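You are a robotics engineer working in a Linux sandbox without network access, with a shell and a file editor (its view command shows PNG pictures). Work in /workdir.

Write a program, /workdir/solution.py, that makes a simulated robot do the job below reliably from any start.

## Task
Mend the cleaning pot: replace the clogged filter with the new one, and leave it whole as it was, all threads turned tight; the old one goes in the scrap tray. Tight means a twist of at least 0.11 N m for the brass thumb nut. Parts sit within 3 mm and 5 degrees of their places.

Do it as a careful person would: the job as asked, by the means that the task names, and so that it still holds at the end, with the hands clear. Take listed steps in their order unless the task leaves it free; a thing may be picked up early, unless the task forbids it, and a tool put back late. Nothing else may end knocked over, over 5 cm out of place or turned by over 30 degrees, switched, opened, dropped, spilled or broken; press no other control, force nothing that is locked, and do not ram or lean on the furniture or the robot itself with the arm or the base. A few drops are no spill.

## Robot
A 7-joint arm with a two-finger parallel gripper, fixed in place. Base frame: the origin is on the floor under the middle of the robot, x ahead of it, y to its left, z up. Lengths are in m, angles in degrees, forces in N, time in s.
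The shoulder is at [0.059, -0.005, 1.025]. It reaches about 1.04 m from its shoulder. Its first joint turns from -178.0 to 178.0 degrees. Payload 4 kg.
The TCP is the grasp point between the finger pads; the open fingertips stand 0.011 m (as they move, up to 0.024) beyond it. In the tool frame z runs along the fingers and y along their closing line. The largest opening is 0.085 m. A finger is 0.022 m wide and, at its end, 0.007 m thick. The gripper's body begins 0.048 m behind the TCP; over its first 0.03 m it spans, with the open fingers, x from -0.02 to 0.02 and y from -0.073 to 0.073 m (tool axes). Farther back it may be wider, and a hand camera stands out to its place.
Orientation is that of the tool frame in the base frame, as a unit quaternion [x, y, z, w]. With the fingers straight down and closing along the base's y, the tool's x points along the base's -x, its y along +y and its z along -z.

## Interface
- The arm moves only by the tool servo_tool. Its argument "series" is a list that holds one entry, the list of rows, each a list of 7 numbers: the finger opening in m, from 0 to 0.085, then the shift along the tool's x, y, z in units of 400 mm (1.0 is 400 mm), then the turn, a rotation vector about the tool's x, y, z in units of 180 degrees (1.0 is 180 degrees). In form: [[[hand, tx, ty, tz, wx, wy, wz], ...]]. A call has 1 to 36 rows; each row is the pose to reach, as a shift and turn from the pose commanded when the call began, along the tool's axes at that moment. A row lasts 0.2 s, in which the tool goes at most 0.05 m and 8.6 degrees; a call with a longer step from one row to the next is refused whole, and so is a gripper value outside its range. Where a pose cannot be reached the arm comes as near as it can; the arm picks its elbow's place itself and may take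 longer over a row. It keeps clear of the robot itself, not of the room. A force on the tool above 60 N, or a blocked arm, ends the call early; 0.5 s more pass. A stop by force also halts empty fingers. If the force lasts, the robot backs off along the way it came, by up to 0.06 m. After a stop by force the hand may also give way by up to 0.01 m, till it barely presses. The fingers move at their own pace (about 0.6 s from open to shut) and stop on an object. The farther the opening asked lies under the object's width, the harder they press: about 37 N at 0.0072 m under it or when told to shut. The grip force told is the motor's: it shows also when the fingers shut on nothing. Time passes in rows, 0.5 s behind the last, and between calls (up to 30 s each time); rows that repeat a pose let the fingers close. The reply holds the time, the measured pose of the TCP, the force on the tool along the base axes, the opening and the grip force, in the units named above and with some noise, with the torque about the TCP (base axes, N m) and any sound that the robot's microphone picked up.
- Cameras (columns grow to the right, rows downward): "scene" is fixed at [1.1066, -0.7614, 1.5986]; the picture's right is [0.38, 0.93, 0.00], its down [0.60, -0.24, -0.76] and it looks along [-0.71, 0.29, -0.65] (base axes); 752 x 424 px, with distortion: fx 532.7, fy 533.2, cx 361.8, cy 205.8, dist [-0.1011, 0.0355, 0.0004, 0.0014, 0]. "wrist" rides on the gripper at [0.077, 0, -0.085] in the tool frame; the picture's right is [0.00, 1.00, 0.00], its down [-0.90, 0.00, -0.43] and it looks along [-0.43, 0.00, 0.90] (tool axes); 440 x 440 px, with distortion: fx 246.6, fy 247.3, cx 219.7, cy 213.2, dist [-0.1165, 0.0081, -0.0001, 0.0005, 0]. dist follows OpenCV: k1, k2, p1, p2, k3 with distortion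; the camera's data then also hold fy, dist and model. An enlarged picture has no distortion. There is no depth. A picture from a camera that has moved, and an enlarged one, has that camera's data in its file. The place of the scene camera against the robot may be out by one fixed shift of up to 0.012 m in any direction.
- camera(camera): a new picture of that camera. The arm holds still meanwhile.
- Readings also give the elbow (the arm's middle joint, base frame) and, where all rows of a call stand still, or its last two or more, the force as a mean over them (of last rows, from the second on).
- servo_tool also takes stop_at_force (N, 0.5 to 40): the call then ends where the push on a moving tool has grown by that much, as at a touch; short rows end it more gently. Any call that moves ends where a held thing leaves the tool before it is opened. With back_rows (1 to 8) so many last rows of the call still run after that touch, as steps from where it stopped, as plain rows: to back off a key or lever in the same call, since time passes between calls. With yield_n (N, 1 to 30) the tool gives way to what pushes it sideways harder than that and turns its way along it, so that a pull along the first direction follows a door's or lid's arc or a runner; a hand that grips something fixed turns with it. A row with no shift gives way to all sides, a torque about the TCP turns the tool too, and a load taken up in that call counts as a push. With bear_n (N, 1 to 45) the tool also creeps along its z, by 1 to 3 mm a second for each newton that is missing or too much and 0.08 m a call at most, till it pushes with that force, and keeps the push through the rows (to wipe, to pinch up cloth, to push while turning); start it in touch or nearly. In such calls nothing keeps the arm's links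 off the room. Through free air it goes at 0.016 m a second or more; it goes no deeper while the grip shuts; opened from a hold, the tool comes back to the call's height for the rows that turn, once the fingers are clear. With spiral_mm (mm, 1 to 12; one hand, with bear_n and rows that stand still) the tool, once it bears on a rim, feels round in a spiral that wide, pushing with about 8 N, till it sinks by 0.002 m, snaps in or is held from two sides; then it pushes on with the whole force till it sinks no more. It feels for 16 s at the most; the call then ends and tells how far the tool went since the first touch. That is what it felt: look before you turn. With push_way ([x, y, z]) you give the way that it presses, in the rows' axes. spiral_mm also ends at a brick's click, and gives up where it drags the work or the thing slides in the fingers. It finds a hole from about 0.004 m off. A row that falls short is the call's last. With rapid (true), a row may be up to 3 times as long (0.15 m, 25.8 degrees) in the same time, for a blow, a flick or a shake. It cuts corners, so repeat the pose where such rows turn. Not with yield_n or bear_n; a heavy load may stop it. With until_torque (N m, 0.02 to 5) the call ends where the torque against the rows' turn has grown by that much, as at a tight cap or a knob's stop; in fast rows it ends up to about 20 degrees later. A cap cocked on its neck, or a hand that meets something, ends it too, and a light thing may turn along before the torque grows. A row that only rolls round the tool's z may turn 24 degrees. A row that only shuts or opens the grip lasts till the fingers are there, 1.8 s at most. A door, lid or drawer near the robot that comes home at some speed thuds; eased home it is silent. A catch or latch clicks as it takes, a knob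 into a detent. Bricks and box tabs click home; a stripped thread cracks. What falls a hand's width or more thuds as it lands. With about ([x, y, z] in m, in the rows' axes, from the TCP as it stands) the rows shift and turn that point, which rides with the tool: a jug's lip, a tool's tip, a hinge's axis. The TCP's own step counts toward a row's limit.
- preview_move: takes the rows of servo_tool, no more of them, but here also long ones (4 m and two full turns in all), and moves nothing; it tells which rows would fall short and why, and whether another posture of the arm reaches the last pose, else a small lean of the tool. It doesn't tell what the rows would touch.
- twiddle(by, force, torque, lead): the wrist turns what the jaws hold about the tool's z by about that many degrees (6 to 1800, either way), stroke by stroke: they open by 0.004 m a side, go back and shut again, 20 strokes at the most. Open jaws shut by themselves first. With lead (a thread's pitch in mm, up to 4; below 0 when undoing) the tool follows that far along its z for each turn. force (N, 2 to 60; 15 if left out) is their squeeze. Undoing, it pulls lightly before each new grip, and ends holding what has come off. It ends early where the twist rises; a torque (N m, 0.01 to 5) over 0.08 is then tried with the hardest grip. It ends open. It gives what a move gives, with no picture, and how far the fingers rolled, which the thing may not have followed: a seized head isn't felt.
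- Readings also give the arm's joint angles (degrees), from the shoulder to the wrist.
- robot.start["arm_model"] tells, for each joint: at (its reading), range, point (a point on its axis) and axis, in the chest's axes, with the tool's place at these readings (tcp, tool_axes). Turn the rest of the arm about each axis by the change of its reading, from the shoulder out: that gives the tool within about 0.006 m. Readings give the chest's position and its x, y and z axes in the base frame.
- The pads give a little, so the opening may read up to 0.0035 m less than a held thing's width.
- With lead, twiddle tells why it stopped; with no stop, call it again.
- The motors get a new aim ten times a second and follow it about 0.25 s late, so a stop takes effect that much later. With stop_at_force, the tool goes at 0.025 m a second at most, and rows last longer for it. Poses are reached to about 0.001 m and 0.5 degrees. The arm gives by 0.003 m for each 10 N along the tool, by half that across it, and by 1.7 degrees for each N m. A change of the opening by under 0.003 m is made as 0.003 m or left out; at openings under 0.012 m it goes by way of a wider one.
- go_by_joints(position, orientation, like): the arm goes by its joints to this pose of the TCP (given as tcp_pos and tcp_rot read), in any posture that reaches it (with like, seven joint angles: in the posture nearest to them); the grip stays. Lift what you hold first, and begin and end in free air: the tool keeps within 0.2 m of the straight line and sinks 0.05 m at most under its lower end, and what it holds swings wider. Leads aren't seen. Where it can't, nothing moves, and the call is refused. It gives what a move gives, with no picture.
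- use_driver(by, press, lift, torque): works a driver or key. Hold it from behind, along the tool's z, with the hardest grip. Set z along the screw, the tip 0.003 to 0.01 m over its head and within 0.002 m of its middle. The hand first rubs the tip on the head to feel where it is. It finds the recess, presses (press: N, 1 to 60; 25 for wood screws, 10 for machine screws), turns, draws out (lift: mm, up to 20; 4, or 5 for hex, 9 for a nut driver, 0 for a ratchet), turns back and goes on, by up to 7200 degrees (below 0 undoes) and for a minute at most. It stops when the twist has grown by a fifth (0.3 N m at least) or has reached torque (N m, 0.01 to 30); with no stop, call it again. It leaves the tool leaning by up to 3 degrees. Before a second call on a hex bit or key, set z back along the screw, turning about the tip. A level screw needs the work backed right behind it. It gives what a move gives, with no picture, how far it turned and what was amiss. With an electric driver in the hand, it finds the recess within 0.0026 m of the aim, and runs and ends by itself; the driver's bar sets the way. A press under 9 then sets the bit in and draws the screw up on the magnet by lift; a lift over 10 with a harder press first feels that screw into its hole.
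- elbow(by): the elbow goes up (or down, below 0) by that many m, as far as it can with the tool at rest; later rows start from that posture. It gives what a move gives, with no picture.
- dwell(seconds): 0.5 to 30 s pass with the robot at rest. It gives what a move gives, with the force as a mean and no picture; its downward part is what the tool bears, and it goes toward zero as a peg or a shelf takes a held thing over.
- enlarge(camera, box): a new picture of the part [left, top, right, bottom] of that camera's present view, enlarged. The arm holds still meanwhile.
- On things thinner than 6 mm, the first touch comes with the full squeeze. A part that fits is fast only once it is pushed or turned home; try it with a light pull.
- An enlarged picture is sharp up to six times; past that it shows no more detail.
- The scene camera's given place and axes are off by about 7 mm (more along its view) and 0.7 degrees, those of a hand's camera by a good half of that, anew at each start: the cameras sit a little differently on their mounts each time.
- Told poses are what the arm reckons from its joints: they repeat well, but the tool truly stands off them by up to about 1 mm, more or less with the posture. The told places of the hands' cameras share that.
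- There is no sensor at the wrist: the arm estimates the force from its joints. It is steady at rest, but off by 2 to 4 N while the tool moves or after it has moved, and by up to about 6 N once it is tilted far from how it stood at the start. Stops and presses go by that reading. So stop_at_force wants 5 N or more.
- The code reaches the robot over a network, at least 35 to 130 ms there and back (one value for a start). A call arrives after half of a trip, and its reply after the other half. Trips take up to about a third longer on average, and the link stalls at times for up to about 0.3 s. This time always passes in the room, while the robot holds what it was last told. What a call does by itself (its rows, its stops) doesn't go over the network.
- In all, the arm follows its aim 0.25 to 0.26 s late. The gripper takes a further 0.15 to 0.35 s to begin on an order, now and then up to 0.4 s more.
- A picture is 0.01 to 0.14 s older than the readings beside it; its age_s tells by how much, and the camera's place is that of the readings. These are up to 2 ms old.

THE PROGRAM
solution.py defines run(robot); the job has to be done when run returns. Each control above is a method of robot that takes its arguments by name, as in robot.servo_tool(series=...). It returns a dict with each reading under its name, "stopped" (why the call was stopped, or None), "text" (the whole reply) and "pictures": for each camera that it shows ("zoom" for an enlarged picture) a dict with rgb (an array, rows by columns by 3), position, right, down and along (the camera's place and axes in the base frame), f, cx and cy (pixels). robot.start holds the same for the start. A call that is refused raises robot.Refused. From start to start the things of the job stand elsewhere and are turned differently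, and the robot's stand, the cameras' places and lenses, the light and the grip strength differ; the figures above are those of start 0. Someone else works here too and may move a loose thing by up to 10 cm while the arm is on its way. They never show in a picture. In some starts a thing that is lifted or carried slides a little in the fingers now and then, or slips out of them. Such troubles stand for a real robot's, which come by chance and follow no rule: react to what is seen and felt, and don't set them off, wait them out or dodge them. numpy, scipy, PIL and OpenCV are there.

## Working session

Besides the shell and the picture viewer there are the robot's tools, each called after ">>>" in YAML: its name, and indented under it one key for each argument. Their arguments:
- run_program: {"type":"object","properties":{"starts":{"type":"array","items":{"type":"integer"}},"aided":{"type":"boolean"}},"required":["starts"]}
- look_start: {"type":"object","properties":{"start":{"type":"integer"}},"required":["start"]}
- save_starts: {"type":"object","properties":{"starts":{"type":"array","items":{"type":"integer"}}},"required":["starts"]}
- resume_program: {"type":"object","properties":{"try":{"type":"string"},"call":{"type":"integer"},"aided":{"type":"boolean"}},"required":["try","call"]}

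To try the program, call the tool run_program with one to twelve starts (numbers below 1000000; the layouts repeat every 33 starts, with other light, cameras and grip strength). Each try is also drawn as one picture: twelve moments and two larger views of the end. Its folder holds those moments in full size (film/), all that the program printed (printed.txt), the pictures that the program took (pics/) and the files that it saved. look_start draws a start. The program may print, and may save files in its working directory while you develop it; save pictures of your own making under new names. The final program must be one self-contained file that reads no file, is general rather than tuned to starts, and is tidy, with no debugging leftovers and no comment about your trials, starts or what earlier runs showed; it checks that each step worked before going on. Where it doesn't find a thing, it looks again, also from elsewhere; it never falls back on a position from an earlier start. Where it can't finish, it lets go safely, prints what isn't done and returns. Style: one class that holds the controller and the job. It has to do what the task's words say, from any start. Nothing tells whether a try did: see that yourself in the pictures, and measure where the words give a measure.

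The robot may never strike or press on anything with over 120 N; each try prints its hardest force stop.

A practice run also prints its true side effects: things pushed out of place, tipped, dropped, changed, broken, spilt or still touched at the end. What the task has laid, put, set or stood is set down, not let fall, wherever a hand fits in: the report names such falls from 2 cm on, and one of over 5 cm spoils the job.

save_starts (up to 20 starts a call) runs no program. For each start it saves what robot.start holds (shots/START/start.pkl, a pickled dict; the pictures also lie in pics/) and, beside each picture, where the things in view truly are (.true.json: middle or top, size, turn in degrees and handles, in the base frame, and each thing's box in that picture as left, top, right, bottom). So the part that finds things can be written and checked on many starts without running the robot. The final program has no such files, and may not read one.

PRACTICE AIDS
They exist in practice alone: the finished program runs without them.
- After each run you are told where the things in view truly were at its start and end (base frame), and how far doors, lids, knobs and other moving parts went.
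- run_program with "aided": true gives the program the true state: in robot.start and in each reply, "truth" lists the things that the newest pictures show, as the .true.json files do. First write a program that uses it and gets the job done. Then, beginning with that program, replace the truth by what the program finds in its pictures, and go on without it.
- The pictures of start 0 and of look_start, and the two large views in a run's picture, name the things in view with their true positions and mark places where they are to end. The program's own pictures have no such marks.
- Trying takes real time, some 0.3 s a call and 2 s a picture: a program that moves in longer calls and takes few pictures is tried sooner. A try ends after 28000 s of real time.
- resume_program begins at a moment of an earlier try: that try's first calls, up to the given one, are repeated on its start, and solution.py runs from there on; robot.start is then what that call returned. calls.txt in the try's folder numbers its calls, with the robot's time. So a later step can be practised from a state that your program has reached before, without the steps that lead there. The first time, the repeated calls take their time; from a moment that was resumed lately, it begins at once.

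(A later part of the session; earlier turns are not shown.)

```bash
cd /workdir && wc -l src/main.py dev/tail.py && sed -n 1,420p src/main.py
```

```text
 1060 src/main.py
   69 dev/tail.py
 1129 total
"""Mend the cleaning pot: nut and guard off, clogged filter to the scrap tray, new filter, guard and nut on."""
from collections import namedtuple

import cv2
import numpy as np
from scipy.optimize import least_squares
from scipy.spatial.transform import Rotation

# A round edge, in m along a thing's axis from its base. With low < high it is the outline of a solid
# cylinder; with low == high a flat ring, of which side names the half that is used, seen from the camera.
Edge = namedtuple('Edge', 'tone radius low high side')
# seat: the base's height over the table on the pot; waist: the height at which the pads take it;
# outline: all that tells how it lies, its body first; face: the edges that place it best when upright.
Part = namedtuple('Part', 'name radius height seat waist outline face')
Sighting = namedtuple('Sighting', 'base axis quality evidence picture points pixels normals')
Hold = namedtuple('Hold', 'part base axis')

LID = Edge('dark', 0.04086, 0.0836, 0.0836, 'far')
KNURL = Edge('brass', 0.0126, 0.0043, 0.016, 'all')
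CAGE = Edge('blue', 0.0179, 0.0006, 0.0298, 'all')
CAP_RIM = Edge('any', 0.0129, 0.026, 0.026, 'far')
CAP_HOLE = Edge('dark', 0.00305, 0.026, 0.026, 'near')
FILTER_FACE = (CAP_RIM, CAP_HOLE, Edge('dark', 0.013, 0.0016, 0.0016, 'near'))
NUT = Part('thumb nut', 0.0126, 0.016, 0.118, 0.0075,
           (KNURL, Edge('brass', 0.0075, 0.0, 0.0043, 'all'), Edge('dark', 0.003, 0.0, 0.0, 'near')), (KNURL,))
GUARD = Part('guard', 0.0179, 0.03, 0.088, 0.016,
             (CAGE, Edge('dark', 0.0033, 0.03, 0.03, 'all'), Edge('dark', 0.016, 0.0, 0.0, 'near')), (CAGE,))
NEW = Part('new filter', 0.013, 0.026, 0.088, 0.013,
           (Edge('any', 0.0128, 0.002, 0.026, 'all'), Edge('dark', 0.013, 0.0, 0.002, 'all'), CAP_HOLE), FILTER_FACE)
OLD = Part('clogged filter', 0.013, 0.026, 0.088, 0.013, (Edge('dark', 0.0129, 0.0, 0.026, 'all'),), FILTER_FACE)

UP = np.array([0.0, 0.0, 1.0])
TABLE_HEIGHT = 0.74          # first guess; a touch on the nut corrects it
STUD_TOP = 0.127
THREAD_PITCH = 1.0           # mm
TIGHT = 0.2                  # N m: well over the 0.11 asked, and under what turns the pot on the table
TRAY_HALF = (0.054, 0.039)
TRAY_FLOOR = 0.004
CRUISE = 0.195               # the TCP's height over the table at which a held part clears the pot
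FINGERTIP = 0.0238           # beyond the TCP, with the fingers shut
BITE = 0.019                 # a part's waist lies this far beyond the TCP
FOREARM, HAND_LENGTH = 0.729, 0.3095     # shoulder to wrist at most, and wrist to TCP
PITCH_RANGE = (-35.0, 50.0)  # about the closing line, above 0 with the hand camera raised
CELL = 0.002
ATTEMPTS = 8


class PotMender:
    """Finds the things with the cameras, moves the arm and does the job."""

    def __init__(self, robot):
        self.robot = robot
        self.state = robot.start
        self.opening = min(robot.start['opening'], 0.085)
        joints = np.array(robot.start['arm_model']['point'])
        self.shoulder = robot.start['chest position'] + np.array([*joints[0, :2], joints[1, 2]])
        self.lenses = {name: dict(picture, camera=name) for name, picture in robot.start['pictures'].items()}
        wrist = self.lenses['wrist']
        self.eye = {key: np.array(wrist[key]) @ self.axes for key in ('right', 'down', 'along')}
        self.eye['position'] = (wrist['position'] - self.position) @ self.axes
        self.mount = np.zeros(6)
        self.table = TABLE_HEIGHT
        self.pot = self.tray = self.held = None
        self.tray_turn = 0.0
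        self.fitted = [OLD, GUARD, NUT]
        self.places = {}

    # ------------------------------------------------------------------ the job

    def mend(self):
        steps = [('measure the pot', self.study_pot),
                 ('find the scrap tray', self.find_tray),
                 ('find the new filter', lambda: self.find(NEW)),
                 ('take the thumb nut off', lambda: self.put_aside(NUT)),
                 ('take the guard off', lambda: self.put_aside(GUARD)),
                 ('put the clogged filter in the scrap tray', self.scrap_filter),
                 ('fit the new filter', lambda: self.fit_on(NEW)),
                 ('fit the guard', lambda: self.fit_on(GUARD)),
                 ('screw the thumb nut tight', self.screw_nut)]
        for index, (name, step) in enumerate(steps):
            if not self.persist(name, step):
                self.persist('let go', self.withdraw)
                print('Not done: ' + '; '.join(name for name, _ in steps[index:]) + '.')
                return
        self.persist('clear the hand', self.withdraw)
        print('The pot is mended and the clogged filter lies in the scrap tray.')

    def persist(self, name, step):
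        """Every step begins by looking how things stand, so after a setback it is simply begun again."""
        for _ in range(ATTEMPTS):
            try:
                step()
                return True
            except (RuntimeError, self.robot.Refused) as setback:
                print(f'Setback ({name}): {setback}')
        return False

    def study_pot(self):
        """Learn the hand camera's error from views round the pot, and the table's height from a touch."""
        self.mount, self.table = np.zeros(6), TABLE_HEIGHT
        self.find_pot()
        views = [self.view_pot(CRUISE, turn) for turn in (110, -110, 0)]
        self.learn_mount(views)
        top = self.pot + (NUT.seat + NUT.height + FINGERTIP) * UP
        self.move(top + 0.02 * UP, self.frame(top), opening=0.0)
        touched = self.move(top - 0.01 * UP, step=0.002, force=6)
        self.table += self.position[2] - top[2]
        self.move(self.position + 0.015 * UP)
        if not touched:
            raise RuntimeError('the nut was not under the fingers')
        self.set_fingers(self.gape(NUT))
        self.learn_mount(views)
        views += [self.view_pot(NUT.seat + NUT.waist + BITE + 0.002, turn) for turn in (0, 110)]
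        self.learn_mount(views)

    def view_pot(self, height, turn):
        position = self.pot + height * UP
        if self.move(position, self.frame(position, turn), force=10 if self.position[2] > position[2] + 0.01 else None):
            raise RuntimeError('the hand met something over the pot')
        picture = self.look(self.pot + 0.105 * UP, 0.06)
        seen = self.fit(picture, self.stack(), self.pot, reach=0.025, lift=0.015)
        if seen.quality < 0.6:
            raise RuntimeError('the pot is no longer where it was')
        return seen

    def put_aside(self, part):
        self.take(part)
        self.park()

    def scrap_filter(self):
        self.take(OLD)
        self.find_tray()
        if not self.set_down([self.tray + TRAY_FLOOR * UP]):
            raise RuntimeError('the hand does not fit into the tray')
        self.find(OLD)
        if np.any(np.abs((self.places[OLD] - self.tray) @ self.tray_axes()) > TRAY_HALF):
            raise RuntimeError('the clogged filter is not in the tray')

    def fit_on(self, part):
        if part not in self.fitted or self.on_stud(part) is None:
            self.take_upright(part, 20)
            self.thread_on()
            self.release()
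            self.fitted.append(part)
        seen = self.on_stud(part)
        if seen is None or abs(seen.base[2] - self.table - part.seat) > 0.002:
            if seen is not None:
                self.take(part)
            raise RuntimeError(f'the {part.name} is not on its seat')

    def screw_nut(self):
        if NUT not in self.fitted or self.on_stud(NUT) is None:
            self.take_upright(NUT, 2)
            self.thread_on()
            self.held = None
            self.fitted.append(NUT)
            self.twiddle(360, torque=TIGHT)
        stops = 0
        for _ in range(10):
            gap = self.centre_on_nut() - NUT.seat
            if stops == 2:
                if gap < 0.001:
                    return
                self.take(NUT)
                raise RuntimeError('the nut bound before it reached the guard')
            stops += 'twist' in self.twiddle(20 if stops else 720, torque=TIGHT)
        raise RuntimeError('the nut does not come tight')

    def withdraw(self):
        """Set down what is still held and lift the hand clear."""
        if self.held:
            self.park()
        self.rise()
        position = self.position + 0.08 * UP
        self.move(position, self.frame(position))

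    # ------------------------------------------------------------------ the nut on its thread

    def twiddle(self, by, **limits):
        self.state = self.robot.twiddle(by=by, lead=float(np.sign(by) * THREAD_PITCH), **limits)
        self.opening = min(self.state['opening'], 0.085)
        return self.state['stopped'] or ''

    def centre_on_nut(self):
        """Bring the open fingers round the nut on the stud, and tell how high its base is."""
        for _ in range(3):
            seen = self.on_stud(NUT)
            if seen is None:
                raise RuntimeError('the nut is not on the stud')
            target = seen.base + (NUT.waist + BITE) * UP
            around = np.linalg.norm(target - self.position) < 0.008
            axes = self.frame(target, np.clip(self.attitude(self.position, self.axes)[0], -150, 150))
            if not around:
                self.approach(target, axes, self.gape(NUT))
            self.set_fingers(self.gape(NUT))
            self.settle(target, axes)
            if around:
                return seen.base[2] - self.table
        raise RuntimeError('the pot does not stay in place')

    def unscrew(self):
        squeeze, height = 15, -1.0
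        for _ in range(8):
            before, height = height, self.centre_on_nut()
            if height < before + 0.0005:
                squeeze = 35
            if 'come off' in self.twiddle(-720, force=squeeze):
                self.set_fingers(0.0)
                self.take_note(NUT, self.position - (NUT.waist + BITE) * UP, UP)
                return
        raise RuntimeError('the nut does not come off')

    # ------------------------------------------------------------------ handling parts

    @staticmethod
    def gape(part):
        return 2 * part.radius + 0.014

    def take(self, part):
        """Get the part into the hand from wherever it is, and lift it."""
        if self.held is None:
            seen = self.find(part)
            if part is NUT and part in self.fitted:
                self.unscrew()
            else:
                self.grasp(part, seen)
        if part in self.fitted:
            self.fitted.remove(part)
            self.move(self.position + (self.table + STUD_TOP + 0.005 - self.held_pose()[0][2]) * UP, step=0.01)
        self.rise()

    def take_upright(self, part, slant):
        """Hold the part within slant degrees of the tool's axis, standing it up on the table as needed."""
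        for _ in range(6):
            self.take(part)
            if -self.held.axis[2] > np.cos(np.radians(slant)):
                return
            self.park()
        raise RuntimeError(f'the {part.name} will not stand upright')

    def grasp(self, part, seen):
        position, axes = self.plan_grasp(part, seen)
        self.approach(position, axes, self.gape(part))
        picture = self.look(seen.base + part.waist * seen.axis, 0.05 if part in self.fitted else 0.035)
        if part in self.fitted:
            check = self.fit(picture, self.stack(), self.pot)
            shift = check.base - self.pot
        else:
            check = self.fit(picture, part.face if seen.axis[2] > 0.99 else part.outline, seen.base, seen.axis, 0.008)
            shift = check.base - seen.base
        if check.quality < 0.4 or np.linalg.norm(shift) > 0.005:
            raise RuntimeError(f'the {part.name} is no longer where it was')
        self.settle(position + shift, axes)
        self.set_fingers(0.0)
        width = part.height if abs(axes[:, 1] @ seen.axis) > 0.7 else 2 * part.radius
        if abs(self.state['opening'] - width) > 0.005:
            self.set_fingers(self.gape(part))
            raise RuntimeError(f'the fingers did not close on the {part.name}')
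        self.take_note(part, seen.base + shift, seen.axis)

    def take_note(self, part, base, axis):
        self.held = Hold(part, (base - self.position) @ self.axes, axis @ self.axes)

    def held_pose(self):
        return self.position + self.axes @ self.held.base, self.axes @ self.held.axis

    def check_hold(self, picture, touching=None):
        """See where the part now sits in the fingers; touching is its base's height where that is known."""
        part, (base, axis) = self.held.part, self.held_pose()
        shape = part.face if axis[2] > 0.9 else part.outline
        if touching is None:
            seen = self.fit(picture, shape, base, axis, reach=0.004, lift=0.012)
        else:
            seen = self.fit(picture, shape, np.array([*base[:2], touching]), axis, reach=0.004)
        if seen.quality > 0.5:
            self.take_note(part, seen.base, axis)
        return seen.quality > 0.5

    def held_pitch(self):
        """The tool's pitch at which the held part stands upright."""
        return np.degrees(np.arctan2(self.held.axis[0], -self.held.axis[2]))

    def thread_on(self):
        """Lower the held part over the stud until it rests on the pot, or the nut on the thread's start."""
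        part = self.held.part
        entry = STUD_TOP - (part.height - 0.002 if part is GUARD else 0.0)
        inside = STUD_TOP - 0.002 if part is NUT else part.seat + 0.008
        for attempt in range(4):
            axes = self.frame(self.pot, pitch=0.0 if part is NUT else self.held_pitch())
            self.hover_with_part(axes)
            for _ in range(2):
                self.move(self.place_for(self.pot + (STUD_TOP + 0.004) * UP, axes), axes, step=0.02)
                if part is GUARD and self.move(self.place_for(self.pot + (entry + 0.004) * UP, axes), force=8):
                    break
                self.settle(self.place_for(self.pot + (entry + 0.002) * UP, axes), axes)
                self.move(self.place_for(self.pot + (part.seat - 0.012) * UP, axes), step=0.002, force=6)
                if self.held_pose()[0][2] > self.table + inside and attempt > 0:
                    self.send([[0.0] * 6] * 5, bear_n=6, spiral_mm=3, push_way=list(map(float, -UP @ axes)))
                picture = self.look(self.pot + 0.115 * UP, 0.055)
                self.check_hold(picture)
                height = self.held_pose()[0][2] - self.table
                if height < inside:
                    return
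                if abs(height - entry) < 0.002:
                    self.check_hold(picture, touching=self.table + entry)
                self.track_pot(picture)
                self.move(self.position + (STUD_TOP + 0.004 - height) * UP, step=0.01)
        self.park()
        raise RuntimeError(f'the {part.name} does not go over the stud')

    def hover_with_part(self, axes):
        """Hold the part beside the stud, where one picture shows both it and the pot's lid."""
        for _ in range(2):
            back = self.frame(self.pot)[:, 0] * 0.035
            position = self.place_for(self.pot - back + (STUD_TOP + 0.018) * UP, axes)
            self.travel(position, axes)
            self.move(position, axes)
            picture = self.look(self.pot - back / 2 + 0.125 * UP, 0.06)
            if self.track_pot(picture):
                if self.check_hold(picture):
                    return
                part = self.held.part
                self.park()
                raise RuntimeError(f'the {part.name} has turned in the fingers')
            self.find_pot()
        raise RuntimeError('the pot does not stay in place')

    def place_for(self, base, axes):
        """Where the TCP must be for the held part's base to be there."""
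        return base - axes @ self.held.base

    def park(self):
        """Set the held part down on a bare piece of the table."""
        self.rise()
        for camera in ('scene', 'wrist'):
            spots = self.parking_spots(self.snap(camera))
            if self.set_down(spots, check_bare=True):
                return
        raise RuntimeError('there is no free place on the table')

    def set_down(self, spots, check_bare=False):
        """Put the held part on the first of these spots that has room for the hand."""
        part = self.held.part
        for spot in spots:
            axes = self.plan_set_down(spot)
            if axes is None:
                continue
            self.travel(self.rest_position(spot, axes), axes)
            if check_bare:
                cells = self.grid(spot, 0.15)
                near = np.linalg.norm(cells - spot[:2], axis=-1) < 0.025
                picture = self.snap('wrist')
                visible = self.plan(picture, self.unhidden(picture), cells, 0.0)[0][near] > 0.5
                if np.mean(visible & ~self.bare(picture, cells)[near]) > 0.1:
                    continue
            self.check_hold(self.look(self.position + BITE * self.axes[:, 2], 0.04))
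            position = self.rest_position(spot, axes)
            self.approach(position + 0.015 * UP, axes)
            self.move(position - 0.02 * UP, step=0.002, force=6)
            if self.position[2] > position[2] + 0.01:
                raise RuntimeError('the part met something above the table')
            self.places[part] = spot
            self.release()
            return True
        return False

    def rest_position(self, spot, axes):
        """Where the TCP is when the held part rests with its middle over the spot."""
        part, axis = self.held.part, axes @ self.held.axis
        return self.place_for(self.resting_base(part, spot, axis), axes)

    @staticmethod
    def resting_base(part, spot, axis):
        slope = np.sqrt(max(0.0, 1 - axis[2] ** 2))
        depth = max(edge.radius * slope - height * axis[2] for edge in part.outline for height in edge[2:4])
        return spot + depth * UP - axis * [1, 1, 0] * part.height / 2

    def release(self):
        part, self.held = self.held.part, None
        self.set_fingers(self.gape(part))
        self.move(self.position + 0.03 * UP, step=0.015)

    # ------------------------------------------------------------------ choosing poses

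    def plan_grasp(self, part, seen):
        """The reachable grasp with most room that leaves the part nearest to being stood upright."""
        waist = seen.base + (part.waist if seen.axis[2] > 0.9 else part.height * 0.55) * seen.axis
        if part in self.fitted:
            return waist + BITE * UP, self.frame(waist)
        across = np.cross(UP, seen.axis) if abs(seen.axis[2]) < 0.99 else self.frame(waist)[:, 1]
        across = across - seen.axis * (across @ seen.axis)
        across /= np.linalg.norm(across)
        grips = []
        for line in Rotation.from_rotvec(np.outer(np.arange(0, 360, 15), seen.axis), degrees=True).apply(across):
            for pitch in np.arange(-180, 180, 5):
                left = abs(pitch - np.clip(pitch, *PITCH_RANGE))
                cost = 0 if part is OLD else left + (20 + abs(pitch) if pitch and seen.axis[2] > 0.99 else 0)
                grips.append((cost, line, Rotation.from_rotvec(line * pitch, degrees=True).apply(-seen.axis)))
        if abs(seen.axis[2]) < 0.2:
            grips += [(0 if part is OLD else 100, sign * seen.axis, along) for sign in (1, -1) for along in
                      Rotation.from_rotvec(np.outer(np.arange(0, 360, 5), seen.axis), degrees=True).apply(across)]
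        floor = self.places[part][2] + 0.0015
        hand, obstacles, options = self.hand(self.gape(part)), self.obstacles(waist, part), []
        for cost, line, along in grips:
            lean = np.degrees(np.arccos(np.clip(-along[2], -1, 1)))
            if lean > 51:
                continue
            axes = np.column_stack([np.cross(line, along), line, along])
            position = waist - BITE * along
            sunk = max(0.0, floor - (position + hand @ axes.T)[:, 2].min())
            position = position + sunk * UP
            turn = abs(self.attitude(position, axes)[0])
            if sunk < 0.007 and turn <= 136 and self.reaches(position + 0.02 * UP, axes):
                room = self.room(position + hand @ axes.T, obstacles)
                cost += 0.2 * lean + 0.05 * turn + 4000 * sunk + 100 * abs(line[2]) - 8000 * min(room, 0.008)
                options.append((cost, position, axes))
        if not options:
            raise RuntimeError(f'the {part.name} lies out of reach')
        return min(options, key=lambda option: option[0])[1:]
```

```bash
cd /workdir && sed -n 421,1100p src/main.py
```

```text
    def plan_set_down(self, spot):
        """Tool axes that stand the held part up on the spot, or lay it so that the next grasp can."""
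        part, upright = self.held.part, self.held_pitch()
        pitch = np.clip(upright, *PITCH_RANGE)
        if abs(self.held.axis[1]) > 0.7:
            pitch = 0.0
        elif abs(upright - pitch) > 25 or part is OLD:
            rests = upright + 90.0 * np.arange(-3, 4)
            if part is not OLD:
                rests = upright + np.array([-270, -90, 90, 270])
            pitch = np.clip(min(rests, key=lambda rest: abs(rest - 7)), *PITCH_RANGE)
        hand, obstacles, options = self.hand(self.gape(part)), self.obstacles(spot, part), []
        for turn in (0, 45, -45, 90, -90):
            axes = self.frame(spot, turn, pitch)
            position = self.rest_position(spot, axes)
            room = self.room(position + hand @ axes.T, obstacles)
            if self.reaches(position + 0.02 * UP, axes) and room > 0.003:
                outward = abs(axes @ self.held.axis @ self.frame(spot)[:, 0])
                options.append((0.1 * abs(turn) + 30 * outward - 1000 * min(room, 0.01), axes))
        return min(options, key=lambda option: option[0])[1] if options else None

    def hand(self, opening):
        """Points on the hand and on its camera's line of sight, in the tool's axes."""
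        inner = opening / 2
        layers = [(FINGERTIP, -0.011, 0.011, inner, inner + 0.007), (0.008, -0.011, 0.011, inner, inner + 0.01),
                  (-0.012, -0.014, 0.014, inner, inner + 0.024), (-0.03, -0.02, 0.02, inner, inner + 0.032),
                  (-0.048, -0.02, 0.02, 0.0, inner + 0.035), (-0.075, -0.035, 0.035, 0.0, 0.06),
                  (-0.076, 0.05, 0.098, 0.0, 0.022), (-0.09, -0.065, 0.106, 0.0, 0.03),
                  (-0.13, -0.065, 0.09, 0.0, 0.045), (-0.18, -0.085, 0.085, 0.0, 0.06)]
        points = [(x, side * y, z) for z, left, right, near, far in layers for x in np.linspace(left, right, 7)
                  for y in np.linspace(near, far, 3) for side in (1, -1)]
        return np.vstack([points, np.linspace(self.eye['position'], [0.0, 0.0, BITE], 9)[1:7]])

    def obstacles(self, place, part):
        """What stands round a part at that place, as upright cylinders (x, y, radius, top)."""
        pot = [(0.02 if self.fitted else 0.004, 0.136)]
        if place[2] < self.table + LID.high:
            pot += [(0.047, 0.088), (0.055, 0.11)]
        posts = [(*self.pot[:2], radius, top) for radius, top in pot]
        posts += [(*spot[:2], 0.02, 0.036) for other, spot in self.places.items()
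                  if other is not part and other not in self.fitted]
        if self.tray is not None:
            posts += [(*point[:2], 0.004, 0.018) for point in self.tray_rim()]
        return np.array(posts) + [0, 0, 0, self.table]

    @staticmethod
    def room(points, obstacles):
        beside = np.linalg.norm(points[:, None, :2] - obstacles[:, :2], axis=2) - obstacles[:, 2]
        return np.maximum(beside, points[:, 2:] - obstacles[:, 3]).min()

    def tray_axes(self):
        return Rotation.from_euler('z', self.tray_turn, degrees=True).as_matrix()[:, :2]

    def tray_rim(self):
        corners = np.array([(1, 1), (-1, 1), (-1, -1), (1, -1), (1, 1)]) * TRAY_HALF
        rim = np.vstack([np.linspace(start, end, 12) for start, end in zip(corners, corners[1:])])
        return self.tray + rim @ self.tray_axes().T

    def parking_spots(self, picture):
        """Bare places in easy reach, the best first: near the pot and well away from everything."""
        cells = self.grid(self.pot, 0.4)
        free = cv2.distanceTransform(self.bare(picture, cells).astype(np.uint8), cv2.DIST_L2, 5) * CELL
        away = np.linalg.norm(cells - self.pot[:2], axis=-1)
        out = np.linalg.norm(cells - self.shoulder[:2], axis=-1)
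        usable = (free > 0.04) & (away > 0.14) & (out > 0.4) & (out < 0.67)
        for part, place in self.places.items():
            if part not in self.fitted and part is not self.held.part:
                usable &= np.linalg.norm(cells - place[:2], axis=-1) > 0.075
        score = usable * (1 - away + 1.2 * np.minimum(free, 0.1))
        return [self.on_table(cells[index]) for index in self.peaks(score, 0.1, 8, 0.04)]

    # ------------------------------------------------------------------ finding things

    def search(self, name, near, leads, spots, confirm):
        """Try the leads, then all that further pictures suggest, until a close look confirms one."""
        for place in leads:
            found = confirm(place)
            if found is not None:
                return found
        for picture in self.survey(near):
            for place in spots(picture):
                found = confirm(place)
                if found is not None:
                    return found
        raise RuntimeError(f'the {name} is nowhere to be seen')

    def survey(self, near):
        """Wide pictures of both cameras, with the hand at one place after another."""
        yield self.snap('scene')
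        if near is None:
            near, height = self.position, self.position[2]
        else:
            height = self.table + 0.28
        outward, aside = self.frame(near)[:, :2].T
        for out, across, turn in ((-0.05, 0, 0), (0, 0.15, 90), (0, -0.15, -90), (-0.18, 0, 0), (0.1, 0, 0)):
            position = np.array([*(near + out * outward + across * aside)[:2], height])
            span = np.linalg.norm((position - self.shoulder)[:2])
            position[:2] = self.shoulder[:2] + (position - self.shoulder)[:2] * np.clip(span, 0.35, 0.78) / span
            self.travel(position, self.frame(position, turn))
            yield self.snap('wrist')
            yield self.snap('scene')

    def find_pot(self):
        def confirm(place):
            position = place + CRUISE * UP - 0.02 * self.frame(place)[:, 0]
            self.travel(position, self.frame(position))
            seen = self.fit(self.look(place + 0.1 * UP, 0.085), self.stack(), place, reach=0.04, lift=0.005)
            return self.on_table(seen.base) if seen.quality > 0.5 else None

        self.pot = self.search('pot', self.pot, [] if self.pot is None else [self.pot], self.pot_spots, confirm)

    def track_pot(self, picture):
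        """Correct the pot's place from a close picture; tell whether it was seen there."""
        seen = self.fit(picture, self.stack(with_nut=False), self.pot)
        if seen.quality > 0.35:
            self.pot = seen.base
        return seen.quality > 0.35

    def on_stud(self, part):
        """The part as it sits on the stud, or None if it isn't there."""
        if np.linalg.norm((self.position - self.pot)[:2]) > 0.03:
            self.find_pot()
        if part not in self.fitted:
            self.fitted.append(part)
        picture = self.look(self.pot + 0.11 * UP, 0.055)
        if not self.track_pot(picture):
            self.find_pot()
            picture = self.look(self.pot + 0.11 * UP, 0.055)
            self.track_pot(picture)
        shape = part.face if part in (NUT, GUARD) else (CAP_RIM._replace(side='all'),)
        seen = self.fit(picture, shape, self.pot + (part.seat + 0.003) * UP, reach=0.0003, lift=0.009)
        if seen.quality > 0.55:
            return seen
        self.fitted.remove(part)
        self.places[part] = self.pot
        return None

    def find_tray(self):
        def confirm(place):
            position = place + (CRUISE + 0.02) * UP - 0.07 * self.frame(place)[:, 0]
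            self.travel(position, self.frame(position))
            cells = self.grid(place, 0.15)
            score, turns = self.tray_score(self.look(place, 0.11), cells)
            for index in self.peaks(score * (np.linalg.norm(cells - place[:2], axis=-1) < 0.045), 0.55, 1, 0.05):
                self.tray_turn = turns[index]
                return self.on_table(cells[index])
            return None

        def spots(picture):
            cells = self.grid(self.pot, 0.5)
            score = self.tray_score(picture, cells)[0] * self.blur(self.bare(picture, cells), 0.075, 0.1) ** 0.5
            return [self.on_table(cells[index]) for index in self.peaks(score * self.in_range(cells), 0.45, 2, 0.06)]

        known = self.tray is not None
        self.tray = self.search('scrap tray', self.tray if known else self.pot, [self.tray] * known, spots, confirm)

    def find(self, part):
        """See how the part lies, on the stud or anywhere else."""
        def confirm(lead):
            place, reach = lead
            away = (place - self.pot) * [1, 1, 0]
            outward = self.frame(place)[:, 0]
            away = away / np.linalg.norm(away) if 0.02 < np.linalg.norm(away) < 0.12 else outward
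            position = np.array([*(place + 0.06 * away - self.eye['position'][0] * outward)[:2], self.table + CRUISE])
            self.travel(position, self.frame(position))
            seen = self.recognise(self.look(place + part.radius * UP, reach + 0.025), part, place, reach)
            if seen is not None:
                self.places[part] = np.array([*(seen.base + seen.axis * part.height / 2)[:2], place[2]])
            return seen

        def spots(picture):
            leads = []
            for place in self.part_spots(picture, part, near):
                seen = self.recognise(self.look(place, 0.04, picture['camera']), part, place, 0.015, wait=False)
                if seen is not None:
                    leads.append((self.on_table(seen.base + seen.axis * part.height / 2), 0.03))
            if picture['camera'] == 'wrist' and not leads and ledges:
                leads += [ledges.pop() for _ in range(len(ledges))]
            return leads

        near = self.places.get(part, self.pot)
        if part in self.fitted or (part in self.places and np.linalg.norm((near - self.pot)[:2]) < 0.045):
            seen = self.on_stud(part)
            if seen is not None:
                return seen
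        ledges = [(self.tray + TRAY_FLOOR * UP, 0.045), (self.pot + (LID.high + 0.002) * UP, 0.035)]
        return self.search(part.name, near, [(near, 0.03)] * (part in self.places), spots, confirm)

    def on_table(self, point):
        return np.array([*point[:2], self.table])

    def in_range(self, cells):
        out = np.linalg.norm(cells - self.shoulder[:2], axis=-1)
        return (out > 0.25) & (out < 0.98)

    # ------------------------------------------------------------------ rough places from wide pictures

    @staticmethod
    def grid(centre, half, cell=CELL):
        ticks = np.arange(-round(half / cell), round(half / cell) + 1) * cell
        return np.stack(np.meshgrid(centre[0] + ticks, centre[1] + ticks), -1)

    def plan(self, picture, image, cells, height):
        """The image as a map of the plane at that height over the table, and where the picture covers it."""
        pixels = self.project(picture, np.dstack([cells, np.full(cells.shape[:2], self.table + height)]))
        return self.sample(image, pixels), ((pixels >= 0) & (pixels < image.shape[::-1])).all(-1)

    def blur(self, values, inner, outer):
        """The mean of a map over a ring round each cell."""
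        radius = np.linalg.norm(self.grid([0, 0], outer + CELL), axis=-1)
        ring = ((radius >= inner) & (radius <= outer)).astype(np.float32)
        return np.maximum(cv2.filter2D(values.astype(np.float32), -1, ring / ring.sum()), values.min())

    @staticmethod
    def slopes(values):
        smooth = cv2.GaussianBlur(values, (0, 0), 1.0)
        return np.dstack([cv2.Sobel(smooth, -1, 1, 0), cv2.Sobel(smooth, -1, 0, 1)]) / 8

    def directions(self, values, full):
        """A map's slopes, cut to length 1 where they are steeper than full."""
        slopes = self.slopes(values)
        return slopes / np.maximum(np.linalg.norm(slopes, axis=-1, keepdims=True), full)

    @staticmethod
    def peaks(score, least, count, apart):
        score, found, span = score.copy(), [], round(apart / CELL)
        while len(found) < count and score.max() > least:
            row, column = np.unravel_index(score.argmax(), score.shape)
            found.append((row, column))
            score[max(row - span, 0):row + span + 1, max(column - span, 0):column + span + 1] = least
        return found

    def unhidden(self, picture, things=()):
        """1 where the picture shows neither the hand nor any of the things, each given by points round it."""
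        mask = np.ones(picture['rgb'].shape[:2], np.float32)
        if picture['camera'] == 'wrist':
            hand = self.hand(self.state['opening'] + 0.004)
            hand = hand[(hand[:, 2] > -0.07) & (np.abs(hand[:, 0]) < 0.021)]
            pieces = [hand[hand[:, 1] > 0.001], hand[hand[:, 1] < -0.001], hand[hand[:, 2] < -0.04]]
            if self.held:
                pieces.append(self.post(np.array([0, 0, -0.005]), 0.022, 0.045))
            things = [*things, *(self.position + piece @ self.axes.T for piece in pieces)]
        for points in things:
            hull = cv2.convexHull(np.clip(self.project(picture, points), -2000, 2000).astype(np.int32))
            cv2.fillConvexPoly(mask, hull, 0)
        return cv2.erode(mask, np.ones((7, 7)))

    @staticmethod
    def post(foot, radius, height):
        angles = np.radians(np.arange(0, 360, 20))
        return foot + np.array([(radius * np.cos(a), radius * np.sin(a), z) for a in angles for z in (0, height)])

    def bare(self, picture, cells):
        """Where the picture shows bare table: the smooth, light stretch round the map's middle."""
        dark, covered = self.plan(picture, self.tone(picture, 'dark'), cells, 0.0)
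        smooth = covered & (np.linalg.norm(self.slopes(dark), axis=-1) < 0.25)
        middle = np.linalg.norm(cells - cells.mean((0, 1)), axis=-1) < 0.2
        if not (smooth & middle).any():
            return smooth & middle
        smooth &= dark < np.percentile(dark[smooth & middle], 25) + 5.5
        labels = cv2.connectedComponents(smooth.astype(np.uint8), connectivity=4)[1]
        return labels == np.bincount(labels[smooth & middle]).argmax()

    def pot_spots(self, picture):
        """Dark round lids over a round foot, with the guard's blue above them while that is on."""
        eye, axes = self.camera_pose(picture)
        first = self.pot is None
        cells = self.grid(eye + axes[:, 2] * (self.table - eye[2]) / axes[2, 2] if first else self.pot,
                          0.6 if first else 0.25)
        score = 0
        for radius, height in ((0.047, 0.006), (LID.radius, LID.high)):
            dark, covered = self.plan(picture, self.tone(picture, 'dark'), cells, height)
            offsets = self.grid([0, 0], radius + 2 * CELL)
            distance = np.linalg.norm(offsets, axis=-1, keepdims=True)
            ring = np.maximum(1 - np.abs(distance - radius) / CELL, 0)
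            inward = (-offsets / np.maximum(distance, CELL) * ring / ring.sum()).astype(np.float32)
            rising = self.directions(dark, 0.5)
            score = score + sum(cv2.filter2D(rising[..., k], -1, inward[..., k]) for k in (0, 1))
< truncated lines 279-378 >
... ~((off_axis < edge.radius - 0.0005) & (level > edge.low + 0.0005)
                         & (level < edge.high - 0.0005)).any(1)
        pixels = self.project(picture, base + points)
        normals = (self.project(picture, base + points + 1e-4 * along) - pixels)[:, ::-1] * [1, -1]
        normals /= np.linalg.norm(normals, axis=1, keepdims=True) + 1e-12
        middles = np.outer(np.where(straight, heights, self.middle_heights(shape, tones, radii)), axis)
        outward = np.sum(normals * (pixels - self.project(picture, base + middles)), 1)
        return tones[visible], points[visible], (normals * np.sign(outward)[:, None])[visible]

    @staticmethod
    def middle_heights(shape, tones, radii):
        middles = {(edge.tone, edge.radius): (edge.low + edge.high) / 2 for edge in shape}
        return np.array([middles[key] for key in zip(tones, radii)])

    def steps(self, picture, tones, pixels, across):
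        """How far each point's tone falls from pixels - across to pixels + across."""
        fall = np.zeros(pixels.shape[:2])
        for name in set(tones):
            rows, image = tones == name, self.tone(picture, name)
            step = (self.sample(image, pixels[rows] - across[rows, None])
                    - self.sample(image, pixels[rows] + across[rows, None]))
            fall[rows] = np.abs(step) if name == 'any' else step
        return fall

    def sweep(self, picture, shape, base, axis, reach, lift=0.0):
        """The best match of the shape within reach of base, as (score, base)."""
        tones, points, normals = self.contour(picture, shape, base, axis)
        cell = max(0.0008, reach / 18)
        level = self.grid([0, 0], reach, cell).reshape(-1, 2) @ np.eye(2, 3)
        rises = np.arange(-lift, lift, cell) if lift > 2 * reach else [0.0]
        shifts = np.vstack([level + rise * UP for rise in rises])
        pixels = self.project(picture, base + points[:, None] + shifts)
        across = normals * max(1.0, 0.7 * cell * self.scale(picture, base + points.mean(0)))
        fall = self.steps(picture, tones, pixels, across)
        skew = np.abs(self.steps(picture, tones, pixels, across[:, ::-1] * [1, -1]))
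        score = np.mean(fall / (np.abs(fall) + 2 * skew + 1), axis=0)
        return score.max(), base + shifts[score.argmax()]

    def fit(self, picture, shape, guess, axis=UP, reach=0.012, lift=0.0, tilt=0.0):
        """Lay the shape on the picture's edges; reach, lift (m) and tilt (degrees) say how unsure the guess is."""
        if picture is None:
            raise RuntimeError('the place to be looked at is out of view')
        base = self.sweep(picture, shape, guess, axis, reach, lift)[1]
        spread = np.array([reach, reach, lift] + [np.radians(tilt)] * 3)
        total = np.r_[base - guess, 0, 0, 0] / np.maximum(spread, 1e-9)
        for window in (0.002, 0.002, 0.0015, 0.001, 0.0008, 0.0006, 0.0006):
            tones, points, normals = self.contour(picture, shape, base, axis)
            scale = self.scale(picture, base + points.mean(0))
            pixels = self.project(picture, base + points)
            offsets = np.linspace(-1.5, 1.5, 41) * window * scale
            fall = self.steps(picture, tones, pixels[:, None] + normals[:, None] * offsets[:, None], normals * 1.5)
            crest = (fall[:, 1:-1] >= fall[:, :-2]) & (fall[:, 1:-1] > fall[:, 2:])
            rank = crest * np.sqrt(np.maximum(fall[:, 1:-1], 0)) * np.exp(-(offsets[1:-1] / window / scale) ** 2)
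            best = rank.argmax(1) + 1
            found = (rank.max(1) > 0) & (fall[np.arange(len(best)), best] > 0.7)
            miss = offsets[best] / scale
            weight = found / (1 + (2.5 * miss / window) ** 2) / 0.0005 ** 2
            moves = [unit + 0 * points for unit in np.eye(3)] + [np.cross(unit, points) for unit in np.eye(3)]
            slope = np.column_stack([np.sum((self.project(picture, base + points + 1e-4 * move) - pixels) * normals, 1)
                                     for move in moves]) / (1e-4 * scale) * spread
            change = np.linalg.solve(slope.T * weight @ slope + np.eye(6), slope.T @ (weight * miss) - total)
            total += change
            base = base + (change * spread)[:3]
            axis = Rotation.from_rotvec((change * spread)[3:]).apply(axis)
        good = found & (np.abs(miss) < 0.0005)
        return Sighting(base, axis, good.mean(), np.sum(good - 0.6), picture, points[good],
                        (pixels + normals * offsets[best, None])[good], normals[good])

    def learn_mount(self, views):
        """Find the hand camera's mount error and the pot's place from views of the unmoved pot."""
        def misfit(values):
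            base = self.on_table(values[6:])
            misses = [np.sum((self.project(seen.picture, base + seen.points, values[:6]) - seen.pixels)
                             * seen.normals, 1) / self.scale(seen.picture, base + 0.11 * UP) for seen in views]
            return np.concatenate([np.concatenate(misses) / 0.001, values[:3] / 0.005, values[3:6] / 0.006])

        result = least_squares(misfit, np.r_[self.mount, self.pot[:2]], x_scale=0.001)
        if np.sqrt(np.mean(result.fun ** 2)) > 0.4:
            raise RuntimeError('the views of the pot do not agree')
        self.mount, self.pot = result.x[:6], self.on_table(result.x[6:])

    # ------------------------------------------------------------------ cameras

    def snap(self, camera):
        return dict(self.robot.camera(camera=camera)['pictures'][camera], camera=camera)

    def look(self, point, half, camera='wrist'):
        """An enlarged picture of what lies within half of the point, or None if that is out of view."""
        lens = self.lenses[camera]
        if camera == 'wrist':
            self.note(self.robot.dwell(seconds=0.5))
            lens = dict(lens, **{key: self.axes @ value for key, value in self.eye.items()})
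            lens['position'] = lens['position'] + self.position
        middle, size = self.project(lens, point), np.array(lens['rgb'].shape[1::-1])
        if np.any(middle < 0) or np.any(middle > size):
            return None
        span = np.minimum(2 * half * self.scale(lens, point) * size / size[1], size)
        corner = np.clip(middle - span / 2, 0, size - span)
        box = [int(value) for value in (*corner, *(corner + span))]
        return dict(self.robot.enlarge(camera=camera, box=box)['pictures']['zoom'], camera=camera)

    def camera_pose(self, picture, mount=None):
        """The camera's place and axes, with the learnt error of the hand camera's mount taken out."""
        axes = np.column_stack([picture['right'], picture['down'], picture['along']])
        if picture['camera'] == 'scene':
            return np.array(picture['position']), axes
        mount = self.mount if mount is None else mount
        return picture['position'] + axes @ mount[:3], axes @ Rotation.from_rotvec(mount[3:]).as_matrix()

    def project(self, picture, points, mount=None):
        eye, axes = self.camera_pose(picture, mount)
        rays = (points - eye) @ axes
        x, y = np.moveaxis(rays[..., :2] / np.maximum(rays[..., 2:], 1e-3), -1, 0)
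        if 'dist' in picture:
            k1, k2, p1, p2, _ = picture['dist']
            r2 = np.minimum(x * x + y * y, 3.0)
            gain = 1 + k1 * r2 + k2 * r2 * r2
            x, y = (x * gain + 2 * p1 * x * y + p2 * (r2 + 2 * x * x),
                    y * gain + p1 * (r2 + 2 * y * y) + 2 * p2 * x * y)
        return np.stack([x * picture['f'] + picture['cx'], y * picture.get('fy', picture['f']) + picture['cy']], -1)

    def scale(self, picture, point):
        """Pixels to the metre at that point."""
        eye, axes = self.camera_pose(picture)
        return picture['f'] / ((point - eye) @ axes[:, 2])

    @staticmethod
    def tone(picture, name):
        """The picture as one channel in which a clear edge of that tone is a step of about 1."""
        if name not in picture:
            red, green, blue = cv2.split(cv2.GaussianBlur(picture['rgb'].astype(np.float32), (0, 0), 0.8))
            if name == 'brass':
                picture[name] = np.clip((red - blue) / (red + blue + 20), 0, 0.6) / 0.08
            elif name == 'blue':
                picture[name] = np.clip((blue - red) / (red + blue + 20), 0, 0.5) / 0.06
            else:
                picture[name] = -np.log((red + green + blue) / 3 + 20) / (0.12 if name == 'dark' else 0.04)
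        return picture[name]

    @staticmethod
    def sample(image, pixels):
        pixels = pixels.astype(np.float32)
        return cv2.remap(image, pixels[..., 0], pixels[..., 1], cv2.INTER_LINEAR, borderMode=cv2.BORDER_REPLICATE)

    # ------------------------------------------------------------------ the arm

    @property
    def position(self):
        return np.array(self.state['tcp_pos'])

    @property
    def axes(self):
        return Rotation.from_quat(self.state['tcp_rot']).as_matrix()

    def heading(self, position):
        return np.degrees(np.arctan2(position[1] - self.shoulder[1], position[0] - self.shoulder[0]))

    def frame(self, position, turn=0.0, pitch=0.0):
        """Tool axes with the fingers down; at turn 0 the hand camera is on the side away from the shoulder."""
        turned = Rotation.from_euler('yz', [-pitch, self.heading(position) + turn], degrees=True)
        return turned.as_matrix() * [1, -1, -1]

    def attitude(self, position, axes):
        """The turn of these tool axes and the rotation vector of their lean, in degrees."""
        hinge = np.cross(-UP, axes[:, 2])
        lean = hinge / (np.linalg.norm(hinge) + 1e-12) * np.degrees(np.arccos(np.clip(-axes[2, 2], -1, 1)))
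        side = Rotation.from_rotvec(-lean, degrees=True).apply(axes[:, 0])
        return (np.degrees(np.arctan2(side[1], side[0])) - self.heading(position) + 180) % 360 - 180, lean

    def reaches(self, position, axes):
        return np.linalg.norm(position - HAND_LENGTH * axes[..., 2] - self.shoulder, axis=-1) <= FOREARM

    def leaned_into_reach(self, position, axes):
        """The axes, with the fingers leaned outward as far as the arm needs to get there."""
        if self.reaches(position, axes):
            return axes
        hinge = self.frame(position)[:, 1]
        leaned = Rotation.from_rotvec(np.outer(np.arange(0, 90, 0.25), hinge), degrees=True).as_matrix() @ axes
        if not self.reaches(position, leaned).any():
            raise RuntimeError('a place is out of reach')
        return leaned[self.reaches(position, leaned).argmax()]

    def note(self, reply):
        """Keep the readings, and notice when the held part has gone."""
        self.state = reply
        if self.held and ('left the tool' in (reply['stopped'] or '') or reply['opening'] < 0.008):
            part, self.held = self.held.part, None
            self.places[part] = self.on_table(self.position)
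            self.state = self.robot.dwell(seconds=3)
            raise RuntimeError(f'the {part.name} slipped out of the fingers')

    def send(self, rows, **options):
        self.note(self.robot.servo_tool(series=[[[self.opening, *map(float, row)] for row in rows]], **options))

    def set_fingers(self, opening):
        if abs(opening - self.opening) > 0.003 or opening == 0:
            self.opening = opening
            self.send([[0.0] * 6] * 2)

    def move(self, position, axes=None, step=0.035, force=None, opening=None):
        """Go in a straight line, step at most in a row. With force, stop at a touch and tell whether it came."""
        start = self.position
        turn, lean = self.attitude(start, self.axes)
        end_turn, end_lean = self.attitude(position, self.axes if axes is None else axes)
        wrist = self.state['joint angles'][6]
        turn = wrist + (turn - wrist + 180) % 360 - 180
        if axes is None:
            end_turn = turn + (end_turn - turn + 180) % 360 - 180

        def pose(share):
            point = start + share * (position - start)
            tilted = Rotation.from_rotvec(lean + share * (end_lean - lean), degrees=True).as_matrix()
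            return point, self.leaned_into_reach(point, tilted @ self.frame(point, turn + share * (end_turn - turn)))

        shares = np.linspace(0, 1, 25)
        rotations = Rotation.from_matrix([pose(share)[1] for share in shares])
        turns = np.degrees((rotations[:-1].inv() * rotations[1:]).magnitude())
        effort = np.r_[0, np.cumsum(np.maximum(turns / 7.5, np.linalg.norm(position - start) / 24 / step) + 1e-6)]
        marks = np.linspace(0, effort[-1], int(np.ceil(effort[-1])) + 1)[1:]
        poses = [pose(share) for share in np.interp(marks, effort, shares)]
        self.opening = self.opening if opening is None else opening
        origin, basis = start, self.axes
        for first in range(0, len(poses), 22):
            batch = poses[first:first + 22]
            self.send([[*(point - origin) @ basis / 0.4, *Rotation.from_matrix(basis.T @ frame).as_rotvec() / np.pi]
                       for point, frame in batch], **({'stop_at_force': force} if force else {}))
            if force and 'force' in (self.state['stopped'] or ''):
                return True
            origin, basis = batch[-1]
            if self.state['stopped'] or np.linalg.norm(self.position - origin) > 0.012:
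                raise RuntimeError(f'the arm stopped short: {self.state["stopped"] or "out of reach"}')
        return False

    def settle(self, position, axes):
        """Nudge the tool until it reads as near to the position as the arm can hold it."""
        for attempt in range(7):
            error = position - self.position
            if np.linalg.norm(error[:2]) < (0.0004 if attempt < 3 else 0.0007) and abs(error[2]) < 0.001:
                return
            self.move(self.position + error * (1.0 if np.linalg.norm(error) > 0.002 else 0.7), axes, step=0.01)

    def rise(self):
        if self.position[2] < self.table + CRUISE - 0.01:
            self.move(np.array([*self.position[:2], self.table + CRUISE]))

    def travel(self, position, axes, opening=None):
        """Go to over the position, high enough to clear the pot."""
        above = np.array([*position[:2], max(position[2], self.table + CRUISE)])
        self.rise()
        self.move(above, axes, step=0.025 if self.held else 0.04, opening=opening)

    def approach(self, position, axes, opening=None):
        """Come straight down on the position, feeling the last part of the way."""
        self.travel(position, axes, opening)
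        if self.position[2] > position[2] + 0.05:
            self.move(position + 0.04 * UP, axes, step=0.025)
        if self.move(position, axes, step=0.005, force=9) and self.move(position, axes, step=0.002, force=7):
            if self.position[2] > position[2] + 0.003:
                raise RuntimeError('the hand met something on its way down')


def run(robot):
    PotMender(robot).mend()
```

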